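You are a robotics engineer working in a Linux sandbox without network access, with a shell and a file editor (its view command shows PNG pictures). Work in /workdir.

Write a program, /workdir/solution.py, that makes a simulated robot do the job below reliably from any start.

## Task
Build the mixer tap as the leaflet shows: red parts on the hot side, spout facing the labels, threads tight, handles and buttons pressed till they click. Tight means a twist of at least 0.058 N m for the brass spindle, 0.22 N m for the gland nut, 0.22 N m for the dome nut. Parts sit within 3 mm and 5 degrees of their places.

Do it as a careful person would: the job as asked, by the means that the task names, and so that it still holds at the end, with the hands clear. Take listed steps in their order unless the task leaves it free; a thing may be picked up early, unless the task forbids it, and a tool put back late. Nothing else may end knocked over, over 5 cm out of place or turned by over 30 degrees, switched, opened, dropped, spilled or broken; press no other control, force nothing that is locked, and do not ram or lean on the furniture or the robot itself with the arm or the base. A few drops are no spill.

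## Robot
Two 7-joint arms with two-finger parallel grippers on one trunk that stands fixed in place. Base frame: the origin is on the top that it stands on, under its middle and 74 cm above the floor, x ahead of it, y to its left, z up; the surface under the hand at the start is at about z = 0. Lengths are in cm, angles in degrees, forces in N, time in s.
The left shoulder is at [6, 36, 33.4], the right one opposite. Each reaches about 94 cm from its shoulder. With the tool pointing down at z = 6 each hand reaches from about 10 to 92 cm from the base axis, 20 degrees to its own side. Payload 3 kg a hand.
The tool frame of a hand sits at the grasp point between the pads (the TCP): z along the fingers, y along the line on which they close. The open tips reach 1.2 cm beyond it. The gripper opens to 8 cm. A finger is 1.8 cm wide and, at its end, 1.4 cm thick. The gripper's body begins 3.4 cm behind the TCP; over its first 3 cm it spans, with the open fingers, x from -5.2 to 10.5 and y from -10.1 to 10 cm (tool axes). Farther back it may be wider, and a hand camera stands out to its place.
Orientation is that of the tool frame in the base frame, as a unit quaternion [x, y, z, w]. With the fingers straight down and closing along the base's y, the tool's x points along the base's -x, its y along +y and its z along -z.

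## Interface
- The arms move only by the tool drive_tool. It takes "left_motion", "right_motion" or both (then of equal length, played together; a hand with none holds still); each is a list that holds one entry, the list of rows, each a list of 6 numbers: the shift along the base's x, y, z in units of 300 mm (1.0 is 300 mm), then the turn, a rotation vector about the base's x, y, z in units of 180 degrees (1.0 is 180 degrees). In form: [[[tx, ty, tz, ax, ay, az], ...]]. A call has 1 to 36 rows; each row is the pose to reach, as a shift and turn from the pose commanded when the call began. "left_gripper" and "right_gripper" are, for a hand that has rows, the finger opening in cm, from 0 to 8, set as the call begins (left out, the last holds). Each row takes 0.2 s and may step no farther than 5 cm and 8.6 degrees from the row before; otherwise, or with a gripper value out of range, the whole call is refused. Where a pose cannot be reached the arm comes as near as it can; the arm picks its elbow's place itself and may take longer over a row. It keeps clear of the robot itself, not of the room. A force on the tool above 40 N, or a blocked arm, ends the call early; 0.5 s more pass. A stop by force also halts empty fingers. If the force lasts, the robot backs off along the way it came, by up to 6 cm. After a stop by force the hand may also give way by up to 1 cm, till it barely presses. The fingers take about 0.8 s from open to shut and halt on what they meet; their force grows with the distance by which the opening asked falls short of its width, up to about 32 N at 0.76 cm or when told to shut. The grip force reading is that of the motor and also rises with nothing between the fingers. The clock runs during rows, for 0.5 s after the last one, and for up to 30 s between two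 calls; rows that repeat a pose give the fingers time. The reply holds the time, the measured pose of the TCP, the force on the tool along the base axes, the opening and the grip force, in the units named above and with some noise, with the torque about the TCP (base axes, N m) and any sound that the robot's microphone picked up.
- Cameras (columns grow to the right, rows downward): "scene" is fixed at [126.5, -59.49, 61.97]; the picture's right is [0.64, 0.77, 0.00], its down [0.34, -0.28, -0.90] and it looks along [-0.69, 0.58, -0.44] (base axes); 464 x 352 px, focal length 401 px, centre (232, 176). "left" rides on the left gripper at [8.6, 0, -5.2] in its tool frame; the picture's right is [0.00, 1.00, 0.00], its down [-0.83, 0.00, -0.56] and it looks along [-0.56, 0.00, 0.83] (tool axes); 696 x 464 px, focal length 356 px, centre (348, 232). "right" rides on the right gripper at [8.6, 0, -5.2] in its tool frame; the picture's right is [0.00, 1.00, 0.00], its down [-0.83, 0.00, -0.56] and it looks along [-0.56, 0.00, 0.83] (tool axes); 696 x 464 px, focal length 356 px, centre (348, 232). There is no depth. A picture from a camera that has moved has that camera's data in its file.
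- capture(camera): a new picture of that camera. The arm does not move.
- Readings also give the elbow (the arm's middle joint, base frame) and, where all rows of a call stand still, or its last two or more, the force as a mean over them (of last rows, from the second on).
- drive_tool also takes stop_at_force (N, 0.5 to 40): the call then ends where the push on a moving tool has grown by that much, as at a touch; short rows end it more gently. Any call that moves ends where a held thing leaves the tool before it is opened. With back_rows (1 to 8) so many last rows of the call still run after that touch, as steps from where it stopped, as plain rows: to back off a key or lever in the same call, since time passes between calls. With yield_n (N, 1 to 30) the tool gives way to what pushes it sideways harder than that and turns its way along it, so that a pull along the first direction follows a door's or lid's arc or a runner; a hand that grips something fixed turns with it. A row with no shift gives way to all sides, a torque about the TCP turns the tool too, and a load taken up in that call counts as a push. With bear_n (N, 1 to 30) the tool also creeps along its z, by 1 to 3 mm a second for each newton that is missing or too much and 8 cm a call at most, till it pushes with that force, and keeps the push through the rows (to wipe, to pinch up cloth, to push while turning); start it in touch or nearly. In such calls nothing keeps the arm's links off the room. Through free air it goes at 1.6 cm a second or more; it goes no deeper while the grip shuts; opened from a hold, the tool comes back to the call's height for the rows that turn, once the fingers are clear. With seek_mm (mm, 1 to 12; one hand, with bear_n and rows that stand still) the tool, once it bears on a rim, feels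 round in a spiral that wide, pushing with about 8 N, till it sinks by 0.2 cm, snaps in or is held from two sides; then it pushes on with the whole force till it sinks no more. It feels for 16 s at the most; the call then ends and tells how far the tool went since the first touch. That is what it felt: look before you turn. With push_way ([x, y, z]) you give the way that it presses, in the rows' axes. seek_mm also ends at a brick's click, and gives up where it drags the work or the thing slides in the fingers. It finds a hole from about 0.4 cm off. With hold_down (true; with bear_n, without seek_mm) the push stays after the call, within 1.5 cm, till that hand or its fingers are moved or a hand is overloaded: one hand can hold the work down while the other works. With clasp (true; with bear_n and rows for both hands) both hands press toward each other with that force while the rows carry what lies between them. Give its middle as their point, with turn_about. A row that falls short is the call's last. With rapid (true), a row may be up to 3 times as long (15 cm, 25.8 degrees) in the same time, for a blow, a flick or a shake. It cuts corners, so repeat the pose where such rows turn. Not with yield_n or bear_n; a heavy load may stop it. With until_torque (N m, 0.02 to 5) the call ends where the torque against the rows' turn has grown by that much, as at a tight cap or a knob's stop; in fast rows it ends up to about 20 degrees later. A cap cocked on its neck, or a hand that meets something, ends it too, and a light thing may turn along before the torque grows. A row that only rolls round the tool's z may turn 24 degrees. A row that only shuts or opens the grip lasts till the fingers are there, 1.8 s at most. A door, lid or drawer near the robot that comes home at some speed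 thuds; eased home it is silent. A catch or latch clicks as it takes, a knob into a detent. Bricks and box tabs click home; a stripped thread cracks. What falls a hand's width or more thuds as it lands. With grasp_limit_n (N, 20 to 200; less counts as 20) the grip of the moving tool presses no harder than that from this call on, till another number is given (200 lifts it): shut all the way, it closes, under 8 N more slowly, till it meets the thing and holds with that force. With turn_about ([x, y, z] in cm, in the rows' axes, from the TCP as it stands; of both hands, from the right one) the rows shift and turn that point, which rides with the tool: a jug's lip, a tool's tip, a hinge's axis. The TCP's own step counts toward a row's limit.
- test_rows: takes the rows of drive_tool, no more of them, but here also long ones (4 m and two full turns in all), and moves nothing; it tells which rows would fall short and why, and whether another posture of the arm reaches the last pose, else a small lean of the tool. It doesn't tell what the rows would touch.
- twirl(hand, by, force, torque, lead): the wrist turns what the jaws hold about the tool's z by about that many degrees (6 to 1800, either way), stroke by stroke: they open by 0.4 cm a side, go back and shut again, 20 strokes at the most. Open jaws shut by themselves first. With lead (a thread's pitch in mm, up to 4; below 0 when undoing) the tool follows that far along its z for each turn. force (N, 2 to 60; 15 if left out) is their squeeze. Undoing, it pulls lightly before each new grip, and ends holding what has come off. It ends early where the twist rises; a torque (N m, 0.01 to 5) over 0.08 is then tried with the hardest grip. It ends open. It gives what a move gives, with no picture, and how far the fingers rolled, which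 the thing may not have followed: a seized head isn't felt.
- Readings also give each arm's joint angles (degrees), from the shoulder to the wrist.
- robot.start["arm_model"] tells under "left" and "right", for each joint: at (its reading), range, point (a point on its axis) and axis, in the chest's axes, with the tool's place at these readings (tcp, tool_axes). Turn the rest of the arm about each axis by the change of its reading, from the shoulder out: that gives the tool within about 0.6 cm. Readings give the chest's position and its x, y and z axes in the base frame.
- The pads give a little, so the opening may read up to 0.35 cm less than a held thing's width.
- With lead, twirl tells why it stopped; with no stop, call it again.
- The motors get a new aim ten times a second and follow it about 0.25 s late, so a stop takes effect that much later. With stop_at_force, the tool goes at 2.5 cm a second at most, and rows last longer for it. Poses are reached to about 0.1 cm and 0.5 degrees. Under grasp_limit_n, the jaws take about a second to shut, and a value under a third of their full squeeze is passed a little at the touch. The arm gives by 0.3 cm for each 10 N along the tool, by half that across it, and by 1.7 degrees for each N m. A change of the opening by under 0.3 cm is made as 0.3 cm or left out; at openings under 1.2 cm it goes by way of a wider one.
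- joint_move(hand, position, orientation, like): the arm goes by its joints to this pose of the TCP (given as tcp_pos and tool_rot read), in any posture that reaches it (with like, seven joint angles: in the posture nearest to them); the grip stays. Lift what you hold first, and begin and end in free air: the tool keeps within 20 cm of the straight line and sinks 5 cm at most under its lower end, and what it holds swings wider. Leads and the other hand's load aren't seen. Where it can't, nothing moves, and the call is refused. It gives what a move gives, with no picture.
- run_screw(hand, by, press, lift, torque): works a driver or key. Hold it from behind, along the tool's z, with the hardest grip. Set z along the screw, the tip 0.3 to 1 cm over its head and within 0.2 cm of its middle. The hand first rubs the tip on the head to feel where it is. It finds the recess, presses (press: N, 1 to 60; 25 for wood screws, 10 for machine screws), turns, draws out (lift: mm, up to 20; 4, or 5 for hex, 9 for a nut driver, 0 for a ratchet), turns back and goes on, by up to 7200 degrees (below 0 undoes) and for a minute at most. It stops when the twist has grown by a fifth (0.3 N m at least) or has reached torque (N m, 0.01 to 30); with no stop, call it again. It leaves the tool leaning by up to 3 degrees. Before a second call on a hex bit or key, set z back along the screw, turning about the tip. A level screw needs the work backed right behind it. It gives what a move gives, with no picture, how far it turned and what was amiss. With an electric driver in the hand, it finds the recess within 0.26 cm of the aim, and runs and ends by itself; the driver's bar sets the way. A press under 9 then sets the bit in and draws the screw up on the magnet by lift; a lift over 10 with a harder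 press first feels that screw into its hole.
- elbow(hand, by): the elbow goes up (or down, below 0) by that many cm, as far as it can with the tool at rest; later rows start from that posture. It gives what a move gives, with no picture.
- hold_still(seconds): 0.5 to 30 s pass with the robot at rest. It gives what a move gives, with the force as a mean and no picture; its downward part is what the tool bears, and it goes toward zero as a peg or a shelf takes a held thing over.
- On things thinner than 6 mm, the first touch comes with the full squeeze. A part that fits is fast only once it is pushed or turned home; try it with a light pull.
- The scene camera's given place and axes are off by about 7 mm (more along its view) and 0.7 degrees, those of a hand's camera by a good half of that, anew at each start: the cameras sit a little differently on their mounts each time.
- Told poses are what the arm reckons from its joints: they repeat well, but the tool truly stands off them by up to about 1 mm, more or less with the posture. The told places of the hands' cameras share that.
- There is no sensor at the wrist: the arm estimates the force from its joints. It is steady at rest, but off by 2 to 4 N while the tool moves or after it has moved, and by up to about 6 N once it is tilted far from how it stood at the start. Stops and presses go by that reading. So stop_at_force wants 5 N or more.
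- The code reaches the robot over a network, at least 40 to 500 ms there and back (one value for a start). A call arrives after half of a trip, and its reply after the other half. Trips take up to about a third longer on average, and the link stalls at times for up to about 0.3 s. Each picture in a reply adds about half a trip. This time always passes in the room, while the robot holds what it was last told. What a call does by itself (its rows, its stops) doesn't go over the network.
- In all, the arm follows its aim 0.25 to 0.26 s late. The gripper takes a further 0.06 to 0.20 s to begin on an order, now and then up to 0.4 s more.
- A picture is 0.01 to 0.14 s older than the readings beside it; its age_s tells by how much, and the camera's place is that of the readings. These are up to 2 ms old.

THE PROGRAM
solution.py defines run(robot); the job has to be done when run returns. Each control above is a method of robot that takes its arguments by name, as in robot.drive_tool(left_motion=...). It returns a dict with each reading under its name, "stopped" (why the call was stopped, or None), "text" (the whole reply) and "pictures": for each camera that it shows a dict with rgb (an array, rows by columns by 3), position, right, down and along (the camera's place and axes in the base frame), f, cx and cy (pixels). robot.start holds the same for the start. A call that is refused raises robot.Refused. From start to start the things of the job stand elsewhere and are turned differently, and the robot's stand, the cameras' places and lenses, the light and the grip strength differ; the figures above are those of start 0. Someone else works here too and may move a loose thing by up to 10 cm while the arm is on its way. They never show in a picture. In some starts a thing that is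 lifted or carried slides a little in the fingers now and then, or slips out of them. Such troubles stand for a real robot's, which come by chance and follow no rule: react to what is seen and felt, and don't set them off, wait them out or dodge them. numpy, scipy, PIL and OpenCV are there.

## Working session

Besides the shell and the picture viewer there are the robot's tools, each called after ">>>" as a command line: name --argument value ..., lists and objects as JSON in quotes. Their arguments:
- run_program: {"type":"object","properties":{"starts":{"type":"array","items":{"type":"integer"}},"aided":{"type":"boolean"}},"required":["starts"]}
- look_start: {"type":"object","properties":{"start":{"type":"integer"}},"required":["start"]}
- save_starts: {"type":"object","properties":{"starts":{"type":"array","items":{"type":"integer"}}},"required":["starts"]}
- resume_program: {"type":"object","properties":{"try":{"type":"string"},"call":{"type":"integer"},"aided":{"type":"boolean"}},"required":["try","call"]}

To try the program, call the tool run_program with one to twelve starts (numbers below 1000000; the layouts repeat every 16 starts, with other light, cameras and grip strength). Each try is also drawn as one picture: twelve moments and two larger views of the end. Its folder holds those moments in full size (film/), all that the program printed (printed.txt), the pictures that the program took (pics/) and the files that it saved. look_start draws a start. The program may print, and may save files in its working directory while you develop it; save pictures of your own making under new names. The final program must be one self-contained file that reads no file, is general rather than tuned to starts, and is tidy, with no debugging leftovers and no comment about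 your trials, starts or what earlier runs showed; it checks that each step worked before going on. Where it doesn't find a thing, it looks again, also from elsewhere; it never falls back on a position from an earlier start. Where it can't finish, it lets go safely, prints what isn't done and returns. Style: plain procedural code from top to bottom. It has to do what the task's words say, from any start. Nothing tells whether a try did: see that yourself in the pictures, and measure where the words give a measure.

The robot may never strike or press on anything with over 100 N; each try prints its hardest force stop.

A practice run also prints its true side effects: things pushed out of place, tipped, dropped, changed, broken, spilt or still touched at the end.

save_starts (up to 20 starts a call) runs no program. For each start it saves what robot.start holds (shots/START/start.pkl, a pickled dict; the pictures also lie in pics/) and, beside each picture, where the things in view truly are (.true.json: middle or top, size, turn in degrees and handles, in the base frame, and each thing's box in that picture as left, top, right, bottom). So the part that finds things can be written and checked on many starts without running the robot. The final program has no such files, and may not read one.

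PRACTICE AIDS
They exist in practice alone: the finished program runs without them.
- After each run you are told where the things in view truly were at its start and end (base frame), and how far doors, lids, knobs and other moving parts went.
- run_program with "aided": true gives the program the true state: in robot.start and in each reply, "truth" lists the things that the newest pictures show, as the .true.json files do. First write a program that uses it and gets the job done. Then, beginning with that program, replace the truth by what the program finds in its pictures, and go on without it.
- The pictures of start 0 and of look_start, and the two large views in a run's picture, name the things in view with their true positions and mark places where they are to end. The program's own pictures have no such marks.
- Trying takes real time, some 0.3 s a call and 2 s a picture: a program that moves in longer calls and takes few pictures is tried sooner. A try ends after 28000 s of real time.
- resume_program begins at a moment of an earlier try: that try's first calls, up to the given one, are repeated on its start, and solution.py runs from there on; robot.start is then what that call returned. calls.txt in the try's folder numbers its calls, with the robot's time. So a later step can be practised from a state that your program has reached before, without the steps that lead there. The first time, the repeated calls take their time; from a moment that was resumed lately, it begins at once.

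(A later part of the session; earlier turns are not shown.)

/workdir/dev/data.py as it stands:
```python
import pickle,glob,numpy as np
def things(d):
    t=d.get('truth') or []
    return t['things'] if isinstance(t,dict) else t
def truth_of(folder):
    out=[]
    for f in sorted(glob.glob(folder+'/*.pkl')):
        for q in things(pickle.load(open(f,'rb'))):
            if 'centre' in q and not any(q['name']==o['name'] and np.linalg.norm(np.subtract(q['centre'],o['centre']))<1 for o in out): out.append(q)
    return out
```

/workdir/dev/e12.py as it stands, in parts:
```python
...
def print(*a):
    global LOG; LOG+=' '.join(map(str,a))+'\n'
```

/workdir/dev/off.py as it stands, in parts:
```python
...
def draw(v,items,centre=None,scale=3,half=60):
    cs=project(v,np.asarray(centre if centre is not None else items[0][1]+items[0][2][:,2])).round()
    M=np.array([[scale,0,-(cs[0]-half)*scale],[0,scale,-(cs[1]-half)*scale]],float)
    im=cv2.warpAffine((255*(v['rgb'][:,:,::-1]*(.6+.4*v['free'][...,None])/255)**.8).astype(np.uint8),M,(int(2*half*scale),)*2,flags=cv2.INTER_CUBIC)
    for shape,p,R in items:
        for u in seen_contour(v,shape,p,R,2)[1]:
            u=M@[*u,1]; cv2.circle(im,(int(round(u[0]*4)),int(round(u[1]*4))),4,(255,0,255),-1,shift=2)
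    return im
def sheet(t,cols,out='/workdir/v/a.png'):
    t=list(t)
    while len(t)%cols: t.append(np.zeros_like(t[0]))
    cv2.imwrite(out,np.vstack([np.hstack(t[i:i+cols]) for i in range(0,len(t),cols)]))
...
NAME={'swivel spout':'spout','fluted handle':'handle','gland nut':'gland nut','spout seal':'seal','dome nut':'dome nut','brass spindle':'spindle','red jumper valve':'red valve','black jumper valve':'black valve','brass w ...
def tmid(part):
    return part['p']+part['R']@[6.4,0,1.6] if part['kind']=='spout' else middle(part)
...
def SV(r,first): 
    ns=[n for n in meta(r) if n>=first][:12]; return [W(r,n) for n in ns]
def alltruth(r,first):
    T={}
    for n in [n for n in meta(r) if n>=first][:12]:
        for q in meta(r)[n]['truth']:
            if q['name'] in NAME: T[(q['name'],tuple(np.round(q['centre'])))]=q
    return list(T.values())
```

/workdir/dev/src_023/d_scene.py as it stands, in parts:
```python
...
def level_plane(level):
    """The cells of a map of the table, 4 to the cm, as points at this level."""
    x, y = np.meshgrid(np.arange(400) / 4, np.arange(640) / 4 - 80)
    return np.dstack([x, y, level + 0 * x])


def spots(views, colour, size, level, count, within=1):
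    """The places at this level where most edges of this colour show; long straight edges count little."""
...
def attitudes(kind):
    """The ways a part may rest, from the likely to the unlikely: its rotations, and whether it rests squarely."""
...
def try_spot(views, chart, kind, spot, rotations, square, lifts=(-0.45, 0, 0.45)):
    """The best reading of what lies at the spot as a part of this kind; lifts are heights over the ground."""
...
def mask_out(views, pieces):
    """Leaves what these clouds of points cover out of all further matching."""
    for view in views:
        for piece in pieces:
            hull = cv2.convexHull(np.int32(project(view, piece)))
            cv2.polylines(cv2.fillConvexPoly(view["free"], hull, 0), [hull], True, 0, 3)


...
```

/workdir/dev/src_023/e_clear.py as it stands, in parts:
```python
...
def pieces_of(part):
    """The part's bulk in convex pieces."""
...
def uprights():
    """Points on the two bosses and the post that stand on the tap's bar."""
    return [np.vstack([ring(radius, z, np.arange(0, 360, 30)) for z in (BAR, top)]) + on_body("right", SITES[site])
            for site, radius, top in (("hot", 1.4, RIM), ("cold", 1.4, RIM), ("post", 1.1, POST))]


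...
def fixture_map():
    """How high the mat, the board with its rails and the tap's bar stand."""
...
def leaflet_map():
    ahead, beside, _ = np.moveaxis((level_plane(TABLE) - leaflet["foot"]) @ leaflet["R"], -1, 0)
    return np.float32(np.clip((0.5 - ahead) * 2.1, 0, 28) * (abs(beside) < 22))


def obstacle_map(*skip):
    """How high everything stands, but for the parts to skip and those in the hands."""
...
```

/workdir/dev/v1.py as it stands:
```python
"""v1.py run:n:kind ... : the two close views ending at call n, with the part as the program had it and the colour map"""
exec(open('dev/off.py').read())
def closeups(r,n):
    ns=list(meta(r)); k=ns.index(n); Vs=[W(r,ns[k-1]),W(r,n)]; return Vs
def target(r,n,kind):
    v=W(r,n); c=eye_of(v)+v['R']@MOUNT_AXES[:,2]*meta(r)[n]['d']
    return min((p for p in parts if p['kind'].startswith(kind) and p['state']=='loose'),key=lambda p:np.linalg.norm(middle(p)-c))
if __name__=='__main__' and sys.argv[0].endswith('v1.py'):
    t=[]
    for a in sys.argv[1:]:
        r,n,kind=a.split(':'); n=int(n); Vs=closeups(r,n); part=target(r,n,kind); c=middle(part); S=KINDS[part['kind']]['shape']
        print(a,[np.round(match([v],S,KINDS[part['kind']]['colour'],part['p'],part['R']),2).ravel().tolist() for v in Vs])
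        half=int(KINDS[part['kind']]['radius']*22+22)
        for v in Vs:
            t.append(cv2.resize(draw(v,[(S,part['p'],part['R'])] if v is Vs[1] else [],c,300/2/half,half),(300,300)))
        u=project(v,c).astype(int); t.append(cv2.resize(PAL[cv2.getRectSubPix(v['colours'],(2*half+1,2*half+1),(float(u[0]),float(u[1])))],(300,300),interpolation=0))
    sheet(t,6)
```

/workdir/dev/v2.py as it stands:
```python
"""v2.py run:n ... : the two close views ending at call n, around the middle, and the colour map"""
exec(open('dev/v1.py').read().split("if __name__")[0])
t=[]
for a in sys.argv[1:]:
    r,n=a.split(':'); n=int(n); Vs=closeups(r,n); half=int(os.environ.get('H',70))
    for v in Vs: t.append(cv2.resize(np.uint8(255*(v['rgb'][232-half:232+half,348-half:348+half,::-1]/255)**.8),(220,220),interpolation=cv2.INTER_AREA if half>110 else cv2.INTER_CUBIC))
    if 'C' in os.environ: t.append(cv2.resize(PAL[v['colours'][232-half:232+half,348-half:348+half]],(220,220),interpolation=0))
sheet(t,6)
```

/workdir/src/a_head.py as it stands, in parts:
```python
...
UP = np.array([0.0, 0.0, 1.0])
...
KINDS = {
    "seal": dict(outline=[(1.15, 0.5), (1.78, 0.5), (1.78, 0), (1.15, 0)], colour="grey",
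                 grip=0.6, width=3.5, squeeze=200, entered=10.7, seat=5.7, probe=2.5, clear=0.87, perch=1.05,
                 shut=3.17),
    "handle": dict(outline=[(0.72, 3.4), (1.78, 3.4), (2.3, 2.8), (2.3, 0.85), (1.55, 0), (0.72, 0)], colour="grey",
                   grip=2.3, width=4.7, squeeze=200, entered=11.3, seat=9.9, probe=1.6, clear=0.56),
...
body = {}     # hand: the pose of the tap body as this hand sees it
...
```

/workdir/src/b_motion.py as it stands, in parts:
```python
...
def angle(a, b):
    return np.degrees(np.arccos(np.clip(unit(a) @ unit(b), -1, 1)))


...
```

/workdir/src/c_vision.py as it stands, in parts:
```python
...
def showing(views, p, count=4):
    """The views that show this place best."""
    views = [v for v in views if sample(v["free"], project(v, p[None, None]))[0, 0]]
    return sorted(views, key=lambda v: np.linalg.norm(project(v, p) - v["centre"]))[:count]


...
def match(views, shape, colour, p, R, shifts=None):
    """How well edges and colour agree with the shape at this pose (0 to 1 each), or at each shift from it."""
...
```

View /workdir/v/a.png

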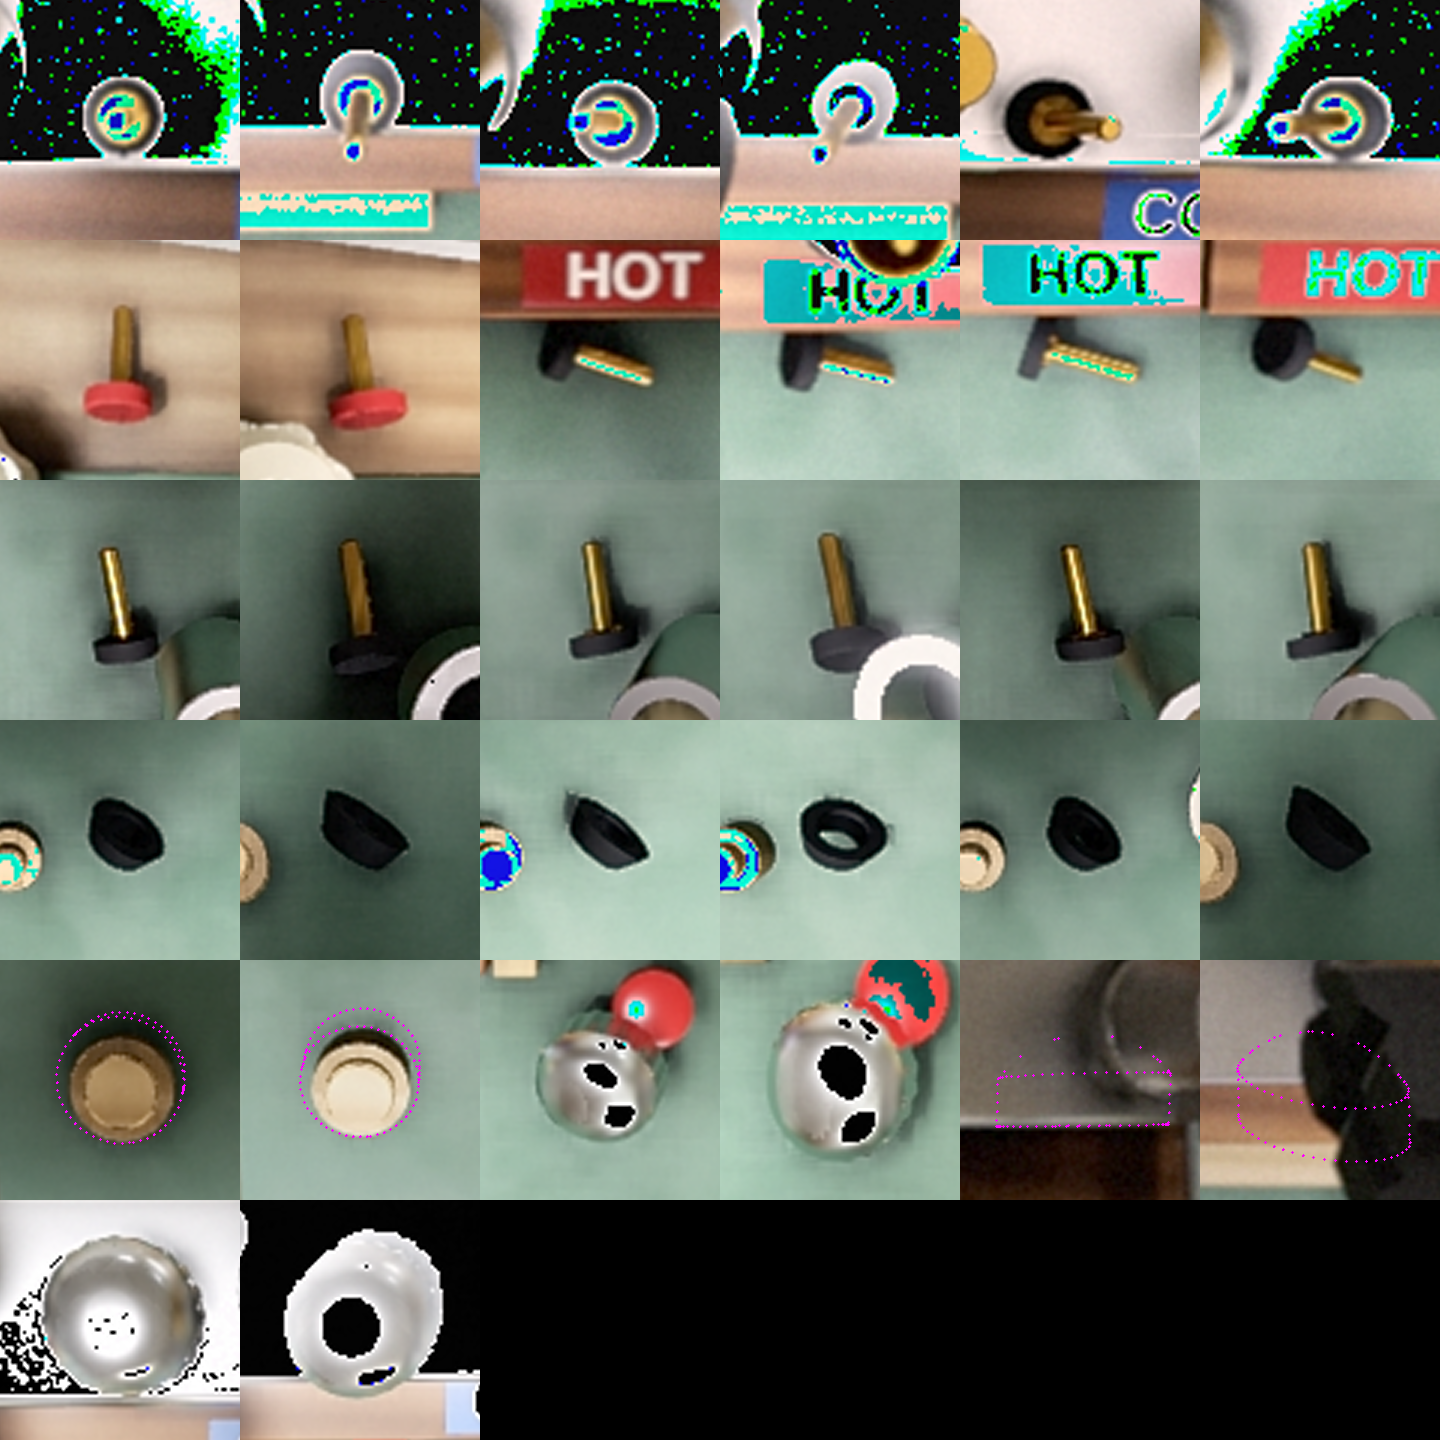

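```bash
cd /workdir && sed -i "s|(255\*(v\['rgb'\]\[:,:,::-1\]\*|(255*(np.minimum(v['rgb'],255)[:,:,::-1]*|" dev/off.py && sed -i "s|(v\['rgb'\]\[232-half|(np.minimum(v['rgb'],255)[232-half|" dev/v2.py && cat > dev/t15.py <<'EOF'
"""t15.py run:n:kind ... : why a part is missed in a sweep"""
exec(open('dev/off.py').read())
tiles=[]
for a in sys.argv[1:]:
    r,n,kind=a.split(':'); n=int(n); S=SV(r,n); T=alltruth(r,n); spec=KINDS[kind]
    q=[q for q in T if NAME[q['name']]==kind and not any(p['kind']==kind and np.linalg.norm(tmid(p)-q['centre'])<1.5 for p in parts)][0]; c=np.array(q['centre'])
    x, y, _ = np.moveaxis((level_plane(0) - body["right"][0]) @ body["right"][1], -1, 0)
    area = (abs(x - 4) < 24) & (abs(y) < 50) & (leaflet_map() < 3)
    mask_out(S, uprights() + [piece for part in parts for piece in pieces_of(part)])
    sp=spots(S,spec['colour'],0.9,fixture_map()+1.3,24,area); d=[np.linalg.norm((s-c)[:2]) for s in sp]; k=int(np.argmin(d))
    print(a,c,q['tilt'],'spot',k,'of',len(sp),'d %.1f'%d[k]); chart=obstacle_map(); best=None
    for tier,att in enumerate(attitudes(kind)):
        p=try_spot(S,chart,kind,sp[k] if d[k]<3 else c,*att); e,col=match(showing(S,sp[k] if d[k]<3 else c,3),spec['shape'],spec['colour'],p['p'],p['R'])
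        print('   tier',tier,'sc %.2f e %.2f col %.2f tilt %.0f'%(p['score'],e[0],col[0],angle(p['R'][:,2],UP)),tmid(p)-c)
        if best is None or p['score']>best['score']: best=p
    tiles+=[draw(v,[(spec['shape'],best['p'],best['R'])],c,half=36) for v in showing(S,c,3)]
sheet(tiles,6)
EOF
python dev/t15.py "023_50:122:black valve" "023_51:63:red valve" "023_52:122:black valve" "023_53:83:black valve" 023_55:570:packing "023_56:513:dome nut" "023_58:622:dome nut"
```

```text
023_50:122:black valve [51.8 -1.7  6.5] 0 spot 18 of 24 d 4.9
   tier 0 sc 0.46 e 0.55 col 0.20 tilt 0 [-0.36  0.01  0.8 ]
   tier 1 sc 0.29 e 0.61 col 0.23 tilt 18 [-0.46  0.04  0.02]
   tier 2 sc -0.19 e 0.25 col 0.08 tilt 106 [ 0.44 -1.16 -0.38]
023_51:63:red valve [36.3  6.3  0.7] 105 spot 0 of 17 d 1.2
   tier 0 sc 0.45 e 0.30 col 0.59 tilt 0 [1.11 0.35 0.9 ]
   tier 1 sc 0.15 e 0.30 col 0.63 tilt 20 [ 1.15 -0.23  1.08]
   tier 2 sc 0.68 e 0.50 col 0.66 tilt 102 [-0.02 -0.02 -0.03]
023_52:122:black valve [ 56.9 -21.9   1.5] 105 spot 0 of 24 d 1.3
   tier 0 sc 0.17 e 0.11 col 0.58 tilt 0 [-0.28 -0.99  1.  ]
   tier 1 sc 0.30 e 0.25 col 0.52 tilt 22 [-0.16 -0.34  1.36]
   tier 2 sc 0.68 e 0.50 col 0.54 tilt 105 [ 0.08  0.07 -0.08]
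023_53:83:black valve [61.1 -9.2  1.6] 105 spot 0 of 24 d 1.5
   tier 0 sc 0.27 e 0.18 col 1.00 tilt 0 [2.66 0.55 0.9 ]
   tier 1 sc 0.22 e 0.20 col 0.92 tilt 24 [2.56 0.82 1.04]
   tier 2 sc 0.68 e 0.50 col 0.59 tilt 107 [ 0.06 -0.02 -0.34]
023_55:570:packing [ 58.9 -36.8   1.8] 110 spot 0 of 24 d 0.4
   tier 0 sc 0.47 e 0.38 col 0.52 tilt 0 [ 0.    0.15 -0.5 ]
   tier 1 sc 0.29 e 0.47 col 0.66 tilt 25 [-0.21 -0.02  0.21]
   tier 2 sc 0.34 e 0.31 col 0.54 tilt 180 [-0.14 -0.   -0.5 ]
   tier 3 sc 0.23 e 0.42 col 0.70 tilt 159 [-0.11  0.26 -0.66]
023_56:513:dome nut [58.6 11.5  2.6] 27 spot 1 of 24 d 0.1
   tier 0 sc 0.73 e 0.40 col 0.74 tilt 0 [-0.02 -0.04 -0.7 ]
   tier 1 sc 0.77 e 0.46 col 0.75 tilt 20 [-0.16  0.    0.16]
   tier 2 sc 0.70 e 0.41 col 0.94 tilt 180 [ 0.02 -0.01 -0.7 ]
   tier 3 sc 0.70 e 0.42 col 0.93 tilt 160 [ 0.13  0.06 -0.64]
023_58:622:dome nut [51.  -0.4  5.9] 0 spot 0 of 24 d 0.6
   tier 0 sc 0.67 e 0.37 col 0.92 tilt 0 [0.03 0.25 0.8 ]
   tier 1 sc 0.51 e 0.45 col 0.92 tilt 14 [-0.02  0.24  0.64]
   tier 2 sc 0.49 e 0.30 col 0.94 tilt 180 [0.11 0.35 0.8 ]
   tier 3 sc 0.26 e 0.31 col 0.87 tilt 159 [-0.22  0.21  0.49]
```

View /workdir/v/a.png

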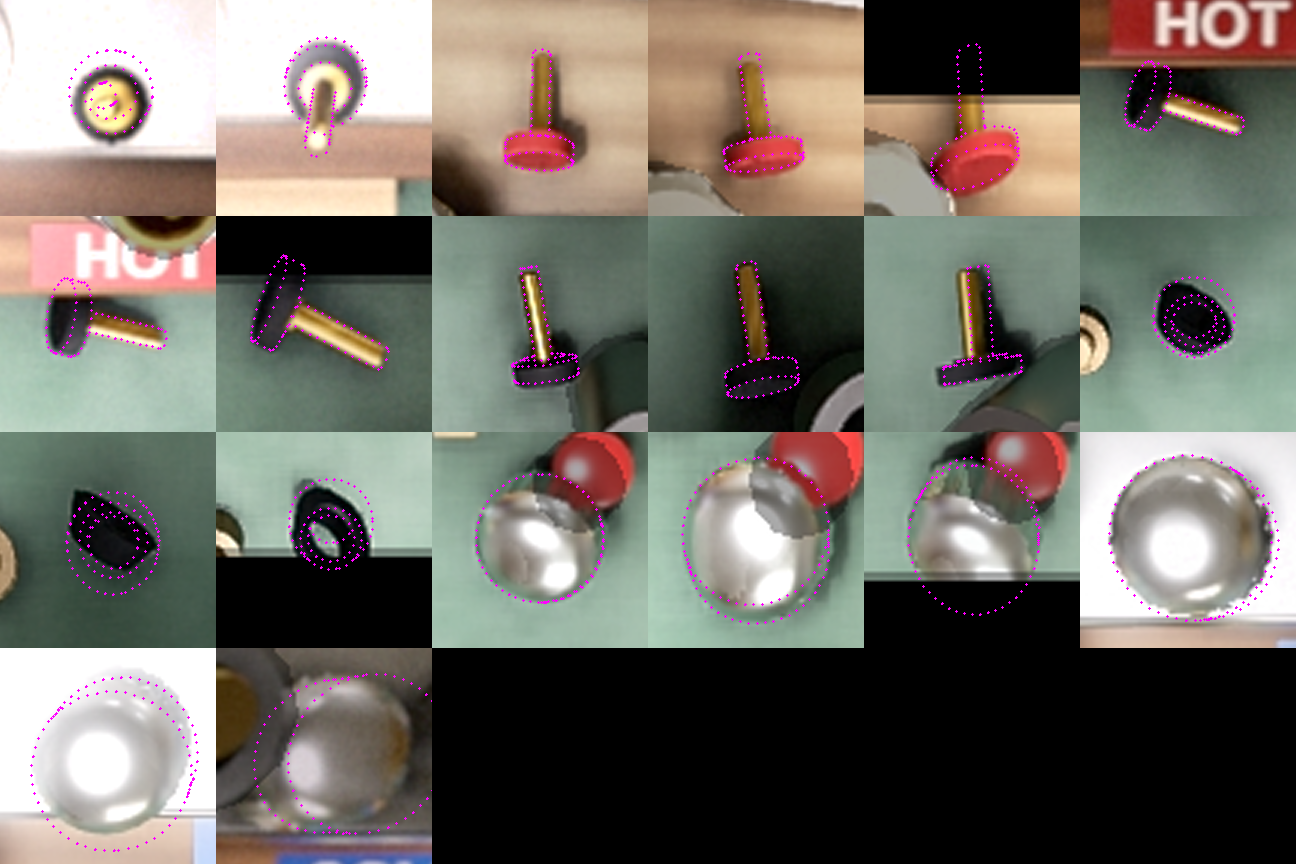

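```bash
cd /workdir; ls; wc -l src/*.py; cat build.sh; cat dev/wrap.py; cat dev/drop.py
```

```text
__pycache__
build.sh
dev
pics
runs
shots
solution.py
src
start0
v
   94 src/a_head.py
  145 src/b_motion.py
  253 src/c_vision.py
  202 src/d_scene.py
  158 src/e_clear.py
  116 src/f_look.py
  209 src/g_handle.py
  287 src/h_steps.py
 1464 total
#!/bin/sh
# usage: build.sh [extra files appended after the program]
cd /workdir && cat src/[a-z]_*.py "$@" > solution.py && python -m py_compile solution.py && wc -l solution.py


# ================= development wrapper (not part of the program)
import time as _time, pickle as _pickle, traceback as _tb, functools as _ft
_L = []; _M = dict(n=0, truth={}, views=[], depth=0)
_NAME = {'swivel spout':'spout','fluted handle':'handle','gland nut':'gland nut','spout seal':'seal','dome nut':'dome nut','brass spindle':'spindle','red jumper valve':'red valve','black jumper valve':'black valve','brass washer':'washer','cone packing':'packing','red index button':'red button','blue index button':'blue button'}
def _log(*a):
    _L.append(' '.join(x if isinstance(x, str) else np.array2string(np.asarray(x, float), precision=2, suppress_small=True, separator=',', max_line_width=999) for x in a))
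def _save():
    open('log.txt', 'w').write('\n'.join(_L) + '\n'); _pickle.dump(_M['views'], open('views.pkl', 'wb'))
class _Robot:
    def __init__(s, r): s.r = r; s.start = r.start; s.Refused = r.Refused
    def __getattr__(s, name):
        def call(**kw):
            r = getattr(s.r, name)(**kw); _M['n'] += 1
            t = r.get('truth')
            if t: _M['truth'] = t['things'] if isinstance(t, dict) else t
            if name != 'capture':
                hs = [h for h in SIDE if h + '_motion' in kw or kw.get('hand') == h]
                opts = ' '.join('%s=%s' % (k, round(v, 3) if isinstance(v, float) else v) for k, v in kw.items() if 'motion' not in k and k != 'hand')
                extra = ' | '.join(l[:130] for l in r['text'].split('\n') if not l.startswith(('t:', 'left_', 'right_', 'chest', 'left joints', 'right joints', 'stops so far')))
                h = hs[0] if hs else 'left'
                R = Rotation.from_quat(r[h + '_tool_rot']).as_matrix()
                _log('    #%d t%.0f' % (_M['n'], r['t']), name[:5], '+'.join(x[0] for x in hs), opts, r[h + '_tcp_pos'], 'yaw %.0f lean %.0f' % (heading(-(swing(R[:, 2], -UP) @ R)[:, 0]), angle(R[:, 2], -UP)), 'F', np.round(r[h + '_force']), 'gap %.2f' % r[h + '_finger_gap'], extra)
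            return r
        return call
def _true(kind, c):
    d = [(np.linalg.norm(np.subtract(q['centre'], c)), q) for q in _M['truth'] if _NAME.get(q['name']) == kind and 'centre' in q]
    if not d: return ''
    q = min(d, key=lambda x: x[0])[1]
    return 'TRUE-mine %s tilt %s' % (np.round(np.subtract(q['centre'], c), 2).tolist(), q.get('tilt'))
def _desc(part):
    p, R = part['p'], part['R']
    if part['state'] in SIDE: p, R = tcp(part['state']) + tool(part['state']) @ p, tool(part['state']) @ R
    c = p + R @ ([6.4, 0, 1.6] if part['kind'] == 'spout' else [0, 0, KINDS[part['kind']]['height'] / 2])
    return '%s %s tilt %.0f hd %.0f sc %.2f %s' % (part['kind'], np.round(p, 2).tolist(), angle(R[:, 2], UP), heading(R[:, 0 if part['kind'] == 'spout' else 2]), part['score'], _true(part['kind'], c))
def _wrap(name, after):
    f = globals()[name]
    @_ft.wraps(f)
    def g(*a, **k):
        try: r = f(*a, **k)
        except Trouble as e:
            if name in ('fit_part', 'aim_spout', 'check_spout', 'free_hands', 'get_bearings'): _log('!! TROUBLE', name, str(e)); print('t%.0f #%d TROUBLE' % (now['t'], _M['n']), e); _save()
            raise
        after(r, *a, **k); return r
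    globals()[name] = g
def _copy(): return [dict(p) for p in parts]
_wrap('look', lambda r, robot, hand, d: _M['views'].append(dict(n=_M['n'], hand=hand, d=d, gap=gap(hand), tcp=tcp(hand), mounts=dict(mounts), body=dict(body), leaflet=dict(leaflet), parts=_copy(), truth=_M['truth'])))
_wrap('calibrate', lambda r, hand, *a: _log('CAL', hand, str(r), body[hand][0], Rotation.from_matrix(body[hand][1]).as_rotvec(degrees=True), mounts[hand]))
_wrap('find_leaflet', lambda r, *a: _log('LEAFLET', str(r), leaflet['foot'], heading(leaflet['R'][:, 0])))
_wrap('find_parts', lambda r, *a: [_log('FOUND', _desc(p).split(' TRUE')[0]) for p in parts if p['state'] == 'loose'] + [_log('SCORES', ' '.join('%s%.2f' % (p['kind'][:3], p['score']) for p in parts if p['state'] == 'loose'), 'MISSING', str([k for k in KINDS if missing(k)]), 'cpu %.0f' % _time.process_time())])
_wrap('locate', lambda r, robot, hand, part, yaw: _log('  LOCATE #%d' % _M['n'], str(r), _desc(part)))
def _inhand(r, robot, hand, *a):
    import sys
    if held(hand) and sys._getframe(2).f_code.co_name in ('insert', 'hand_over'):
        look(robot, hand, 11); _log('  INHAND #%d' % _M['n'], 0, held(hand)['p'], held(hand)['R'][:, 2], _desc(held(hand)))
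_wrap('travel', _inhand)
_wrap('pick', lambda r, robot, hand, part: _log('  PICK', hand, r, 'cost %.0f' % _M['cost'], 'gap %.2f' % gap(hand), part['p'], part['R'][:, 2]))
_wrap('insert', lambda r, robot, hand, site: _log('  IN', held(hand)['kind'], 'foot %.2f' % foot_height(hand)))
_wrap('feel_top', lambda r, robot, hand, part, site, **k: _log('  FEEL', part['kind'], hand, '%.2f' % r))
_wrap('fit_part', lambda r, robot, kind, site: (_log('DONE', kind, site, 't%.0f #%d cpu %.0f' % (now['t'], _M['n'], _time.process_time())), _save()))
_wrap('spout_heading', lambda r, robot, hand: _log('SPOUT #%d %.2f' % (_M['n'], r), str([(q['centre'], q['yaw']) for q in _M['truth'] if q['name'] == 'swivel spout'])))
_wrap('hindrance', lambda r, part: r and _log('  HINDRANCE', r['kind'], 'for', part['kind']))
_wrap('set_down', lambda r, robot, hand: _log('  SETDOWN #%d' % _M['n'], tcp(hand)))
_wrap('best_grasp', lambda r, hand, part, *a: _M.update(cost=r[0]))
_wrap('check_spout', lambda r, robot: None)
_run = run
def run(robot):
    t0 = _time.time()
    try: _run(_Robot(robot))
    except Exception: _log(_tb.format_exc()); print(_tb.format_exc()[-900:])
    print('end t%.0f calls %d cpu %.0f real %.0f fitted %d' % (now['t'], _M['n'], _time.process_time(), _time.time() - t0, sum(p['state'] == 'fitted' for p in parts)))
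    _save()


# ================= development: lets parts fall on purpose, to practise picking them up again
_D = dict(rng=None, due=None)
_plain = _Robot.__getattr__
def _getattr(s, name):
    call = _plain(s, name)
    if name != 'drive_tool': return call
    def drive(**kw):
        hand = next((h for h in SIDE if h + '_motion' in kw and held(h)), None)
        if not hand or _D['due'] is None or 'stop_at_force' in kw or 'bear_n' in kw: return call(**kw)
        rows = np.array(kw[hand + '_motion'][0]); way = np.cumsum(np.linalg.norm(np.diff(np.vstack([[0] * 3, rows[:, :3]]), axis=0), axis=1)) * 30
        if way[-1] < _D['due'] or len(rows) < 2:
            _D['due'] -= way[-1] if len(rows) > 1 else 0; return call(**kw)
        k = int(np.argmax(way >= _D['due'])); _D['due'] = None
        call(**{hand + '_motion': [rows[:k + 1].tolist()]})
        rest = [[*(r[:3] - rows[k, :3]), *((Rotation.from_rotvec(r[3:] * np.pi) * Rotation.from_rotvec(rows[k, 3:] * np.pi).inv()).as_rotvec() / np.pi)] for r in rows[min(k + 1, len(rows) - 1):k + 3]]
        r = call(**{hand + '_motion': [rest], hand + '_gripper': min(8, gap(hand) + 1.0)})
        _log('  DROP #%d' % _M['n'], held(hand)['kind'], r[hand + '_tcp_pos'])
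        r = dict(call(**{hand + '_motion': [[[0] * 6]], hand + '_gripper': KINDS[held(hand)['kind']].get('shut', 0)}))
        r['stopped'] = 'the held thing left the tool'
        return r
    return drive
_Robot.__getattr__ = _getattr
_persist, _dead = persist, set()
def persist(robot, step, *args):
    if _D['rng'] is None: _D['rng'] = np.random.default_rng(int(robot.start['pictures']['scene']['rgb'].sum()))
    site = args[1] if args else 'post'
    if step is not withdraw and site in _dead: return
    _D['due'] = _D['rng'].uniform(1, 42) if args and _D['rng'].random() < P_DROP * (1.8 if site == 'post' else 1) else None
    try: return _persist(robot, step, *args)
    except Trouble as e:
        _log('!! GAVE UP', str(args), str(e)); print('GAVE UP', args, e); _dead.add(site); _D['due'] = None
        try: free_hands(robot)
        except Trouble: pass
P_DROP = 0.35

_heading = spout_heading
def spout_heading(robot, hand):
    import sys
    off = _heading(robot, hand)
    if sys._getframe(1).f_code.co_name == 'check_spout' and not _D.get('faked'):
        _D['faked'] = True
        if _D['rng'].random() < 0.4: _log('FAKE drag'); return -2.45
    return off
```

```bash
cd /workdir; cat src/a_head.py src/b_motion.py
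```

```text
"""Builds the mixer tap: finds the parts with the hand cameras and fits them in the leaflet's order.

Lengths are in cm, angles in degrees, forces in N. A pose is a position p and a rotation matrix R.
A part's p is the middle of its foot, and the last column of its R points from the foot to the top.
"""
import itertools

import cv2
import numpy as np
from scipy.optimize import least_squares
from scipy.spatial.transform import Rotation

UP = np.array([0.0, 0.0, 1.0])
SIDE = {"left": 1, "right": -1}
OTHER = {"left": "right", "right": "left"}
SHOULDER = np.array([6.0, 36.0])
WRIST_MIDDLE = -52
TIP = 1.2

# The hand camera in the tool frame.
MOUNT = np.array([8.635, 0.0, -5.205])
MOUNT_AXES = Rotation.from_euler("zy", [90, -34.22], degrees=True).as_matrix()

# Heights of what things rest on, and the places on the tap body: its x axis points to the labels.
TABLE, MAT, BOARD, BAR, RIM, POST = 0.0, 0.9, 2.3, 5.7, 7.9, 10.8
SITES = {"hot": np.array([0, -10.15, 0]), "cold": np.array([0, 10.15, 0]), "post": np.zeros(3)}

# For each kind of part:
#   outline  its cross-section as (radius, height) corners, clockwise
#   grip     the height of the TCP over its foot     width    what the jaws read on it
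#   entered  its foot is lower once it has found its way in
#   seat     the height of its foot when it is fitted
#   probe    the jaws' opening for feeling its top
#   clear    how well its edges show in a good picture
#   perch    how high over the mat a ring rests on its stand
#   shut     how far the jaws may close on a soft part
#   thread   the lead in mm, the turns, and the torques in N m to run it down and to tighten it
VALVE = dict(outline=[(0, 3.2), (0.25, 3.2), (0.25, 0.58), (0.6, 0.58), (0.6, 0.48), (0.94, 0.48), (0.94, 0), (0, 0)],
             grip=3.55, width=0.46, squeeze=20, entered=7.0, seat=5.5, probe=0, clear=0.67)
BUTTON = dict(outline=[(0, 1.55), (0.44, 1.51), (0.76, 1.42), (1.09, 1.28), (1.09, 0.55), (0.66, 0.55), (0.66, 0),
                       (0, 0)],
              grip=1.85, width=2.1, squeeze=200, entered=13.4, seat=12.73, probe=0, clear=0.75)
KINDS = {
    "seal": dict(outline=[(1.15, 0.5), (1.78, 0.5), (1.78, 0), (1.15, 0)], colour="grey",
                 grip=0.6, width=3.5, squeeze=200, entered=10.7, seat=5.7, probe=2.5, clear=0.87, perch=1.05,
                 shut=3.17),
    "handle": dict(outline=[(0.72, 3.4), (1.78, 3.4), (2.3, 2.8), (2.3, 0.85), (1.55, 0), (0.72, 0)], colour="grey",
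                   grip=2.3, width=4.7, squeeze=200, entered=11.3, seat=9.9, probe=1.6, clear=0.56),
    "gland nut": dict(outline=[(0.65, 2.2), (1.4, 2.2), (1.82, 1.87), (1.82, 0), (1.36, 0), (1.36, 1.8), (0.65, 1.8)],
                      colour="grey", grip=1.9, width=3.6, squeeze=200, entered=7.75, seat=7.0, probe=1.6,
                      clear=0.6, thread=(1.7, 3.0, 0.26, 0.32)),
    "spout": dict(outline=[(1.12, 3.75), (1.77, 3.75), (1.77, 0), (1.12, 0)], colour="grey",
                  grip=4.1, width=3.49, squeeze=200, entered=6.6, seat=6.2, probe=2.4, clear=0.5),
    "dome nut": dict(outline=[(0, 2.0), (0.6, 1.93), (1.1, 1.72), (1.5, 1.4), (1.76, 1.1), (1.76, 0), (0.7, 0),
                              (0.7, 1.2), (0, 1.2)],
                     colour="grey", grip=1.35, width=3.5, squeeze=200, entered=11.0, seat=9.9, probe=0,
                     clear=0.55, thread=(1.5, 5.6, 0.26, 0.32)),
    "spindle": dict(outline=[(0, 5.8), (0.49, 5.8), (0.49, 4.7), (0.55, 4.7), (0.55, 1.55), (0.92, 1.55), (0.92, 0),
                             (0, 0)],
                    colour="brass", grip=5.2, width=1.09, squeeze=200, entered=7.5, seat=6.2, probe=0,
                    clear=0.6, thread=(3.0, 2.9, 0.075, 0.09)),
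    "washer": dict(outline=[(0.65, 0.2), (1.22, 0.2), (1.22, 0), (0.65, 0)], colour="brass",
                   grip=0.6, width=2.39, squeeze=20, entered=11.4, seat=7.9, probe=1.4, clear=0.72, perch=1.2),
    "packing": dict(outline=[(0.64, 0.8), (0.85, 0.8), (1.18, 0.15), (1.18, 0), (0.64, 0)], colour="black",
                    grip=0.7, width=2.29, squeeze=20, entered=11.4, seat=8.1, probe=1.3, clear=0.8, perch=1.0),
    "red valve": dict(VALVE, colour="red"),
    "black valve": dict(VALVE, colour="black"),
    "red button": dict(BUTTON, colour="red"),
    "blue button": dict(BUTTON, colour="blue"),
}
MAT_COLOUR = np.array([0.82, 1.0, 0.88])
COLOURS = ["other", "red", "blue", "brass", "black", "grey"]

# The leaflet's order.
STEPS = [("red valve", "hot"), ("black valve", "cold"), ("spindle", "hot"), ("spindle", "cold"),
         ("washer", "hot"), ("washer", "cold"), ("packing", "hot"), ("packing", "cold"),
         ("gland nut", "hot"), ("gland nut", "cold"), ("seal", "post"), ("spout", "post"), ("dome nut", "post"),
         ("handle", "hot"), ("handle", "cold"), ("red button", "hot"), ("blue button", "cold")]

# Each sweep over the table is shifted by another of these.
SWEEPS = itertools.cycle([(0, 0), (-2, 6), (-1, -5)])

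now = {}      # the latest readings
aim = {}      # hand: the pose last commanded
tints = {}    # hand: the gains that take the colour cast out of its pictures
mounts = {}   # hand: the measured turn and shift of its camera on the mount
body = {}     # hand: the pose of the tap body as this hand sees it
leaflet = {}  # the middle of its foot and the way it faces
parts = []    # the parts found so far: kind, pose and state (loose, felt at its site, fitted, or a hand)
bumps = []    # places where the fingertips met something that was not on the map
stands = []   # the tops of the pins that rings were taken from
heard = []    # the replies that told of a click


# ---------------------------------------------------------------- moving

class Trouble(Exception):
    """A step did not work out."""


def unit(v):
    v = np.asarray(v, float)
    return v / (np.linalg.norm(v, axis=-1, keepdims=True) + 1e-12)


def turn(axis, degrees):
    return Rotation.from_rotvec(unit(axis) * degrees, degrees=True).as_matrix()


def angle(a, b):
    return np.degrees(np.arccos(np.clip(unit(a) @ unit(b), -1, 1)))


def heading(v):
    return np.degrees(np.arctan2(v[1], v[0]))


def wrap(degrees):
    return (degrees + 180) % 360 - 180


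def swing(a, b):
    """The shortest rotation that takes direction a to direction b."""
    axis = np.cross(a, b)
    return turn(axis if np.linalg.norm(axis) > 1e-9 else [1, 0, 0], angle(a, b))


def down(yaw=0.0, lean=0.0):
    """Fingers down, camera looking toward yaw; a positive lean raises the camera's side."""
    return turn(UP, yaw) @ turn([0, 1, 0], lean + 180)


def tcp(hand):
    return np.array(now[hand + "_tcp_pos"], float)


def tool(hand):
    return Rotation.from_quat(now[hand + "_tool_rot"]).as_matrix()


def gap(hand):
    return now[hand + "_finger_gap"]


def note(reply):
    now.clear()
    now.update(reply)
    if "snap" in reply["text"] or "click" in reply["text"]:
        heard.append(reply["t"])
    return reply


def resync(hand):
    aim[hand] = (tcp(hand), tool(hand))


def wrist_angle(hand, p, R):
    """Roughly what the last joint reads at this pose, on the branch in the middle of its range."""
    flat = swing(R[:, 2], -UP) @ R
    side = SIDE[hand]
    reach = heading(p[:2] - SHOULDER * [1, side])
    return wrap(side * (heading(-flat[:, 0]) - reach) - WRIST_MIDDLE) + WRIST_MIDDLE


def path(hand, start, goal, step):
    """Poses a row apart from start to goal; the wrist rolls the way that its range allows."""
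    (p0, R0), (p1, R1) = start, goal
    flat0, flat1 = swing(R0[:, 2], -UP) @ R0, swing(R1[:, 2], -UP) @ R1
    roll = wrap(heading(flat1[:, 0]) - heading(flat0[:, 0]))
    side = SIDE[hand]
    sweep = wrap(heading(p1[:2] - SHOULDER * [1, side]) - heading(p0[:2] - SHOULDER * [1, side]))
    reading = now[hand + "_joint angles"][6]
    wanted = side * (wrist_angle(hand, p1, R1) - reading - wrap(wrist_angle(hand, p0, R0) - reading)) + sweep
    if abs(roll) > 20:
        roll += 360 * round((wanted - roll) / 360)
    lean = angle(R0[:, 2], R1[:, 2])
    count = int(max(1, np.ceil(np.linalg.norm(p1 - p0) / step), np.ceil(np.hypot(roll, lean) / 8.0)))
    while True:
        poses = [(p0 + (p1 - p0) * s, swing(-UP, R0[:, 2] * (1 - s) + R1[:, 2] * s) @ turn(UP, roll * s) @ flat0)
                 for s in np.arange(count + 1) / count]
        steps = [Rotation.from_matrix(a[1] @ b[1].T).magnitude() for a, b in zip(poses, poses[1:])]
        if np.degrees(max(steps)) < 8.5:
            return poses[1:]
        count += 1


def play(robot, poses, grips=None, **options):
    """Plays rows of poses ({hand: [(position, rotation)]}); False if that ended early."""
    count = max(len(rows) for rows in poses.values())
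    poses = {hand: rows + rows[-1:] * (count - len(rows)) for hand, rows in poses.items()}
    for first in range(0, count, 20):
        call = dict(options)
        for hand, rows in poses.items():
            p0, R0 = aim[hand]
            call[hand + "_motion"] = [[
                [*((p - p0) / 30), *(Rotation.from_matrix(R @ R0.T).as_rotvec() / np.pi)]
                for p, R in rows[first:first + 20]]]
            if grips and grips.get(hand) is not None:
                call[hand + "_gripper"] = float(np.clip(grips[hand], 0, 8))
        reply = note(robot.drive_tool(**call))
        done = not reply["stopped"] and "out of reach" not in reply["text"]
        for hand, rows in poses.items():
            p, R = rows[first:first + 20][-1]
            if not done or "bear_n" in options:
                way = unit(p - aim[hand][0]) if np.linalg.norm(p - aim[hand][0]) > 1e-6 else R[:, 2]
                p = p + way * ((tcp(hand) - p) @ way)
            lag, twist = tcp(hand) - p, Rotation.from_matrix(tool(hand) @ R.T).as_rotvec()
            if done and np.linalg.norm(now[hand + "_force"]) > 7:
                aim[hand] = (p, R)
            elif np.linalg.norm(lag) > 0.3 or np.linalg.norm(twist) > 0.02:
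                resync(hand)
            else:
                aim[hand] = (p + 0.2 * lag, Rotation.from_rotvec(0.2 * twist).as_matrix() @ R)
        if not done:
            return False
    return True


def route(hand, goals, step=4.8):
    poses = [aim[hand]]
    for p, R in goals:
        poses += path(hand, poses[-1], (np.asarray(p, float), poses[-1][1] if R is None else R), step)
    return poses[1:]


def move(robot, hand, p, R=None, grip=None, step=4.8, **options):
    return play(robot, {hand: route(hand, [(p, R)], step)}, {hand: grip}, **options)


def shift(robot, hand, by, grip=None, step=4.8, **options):
    return move(robot, hand, aim[hand][0] + by, None, grip, step, **options)


def jaws(robot, hand, opening, force=200):
    play(robot, {hand: [aim[hand]]}, {hand: opening}, grasp_limit_n=force)
    return gap(hand)
```

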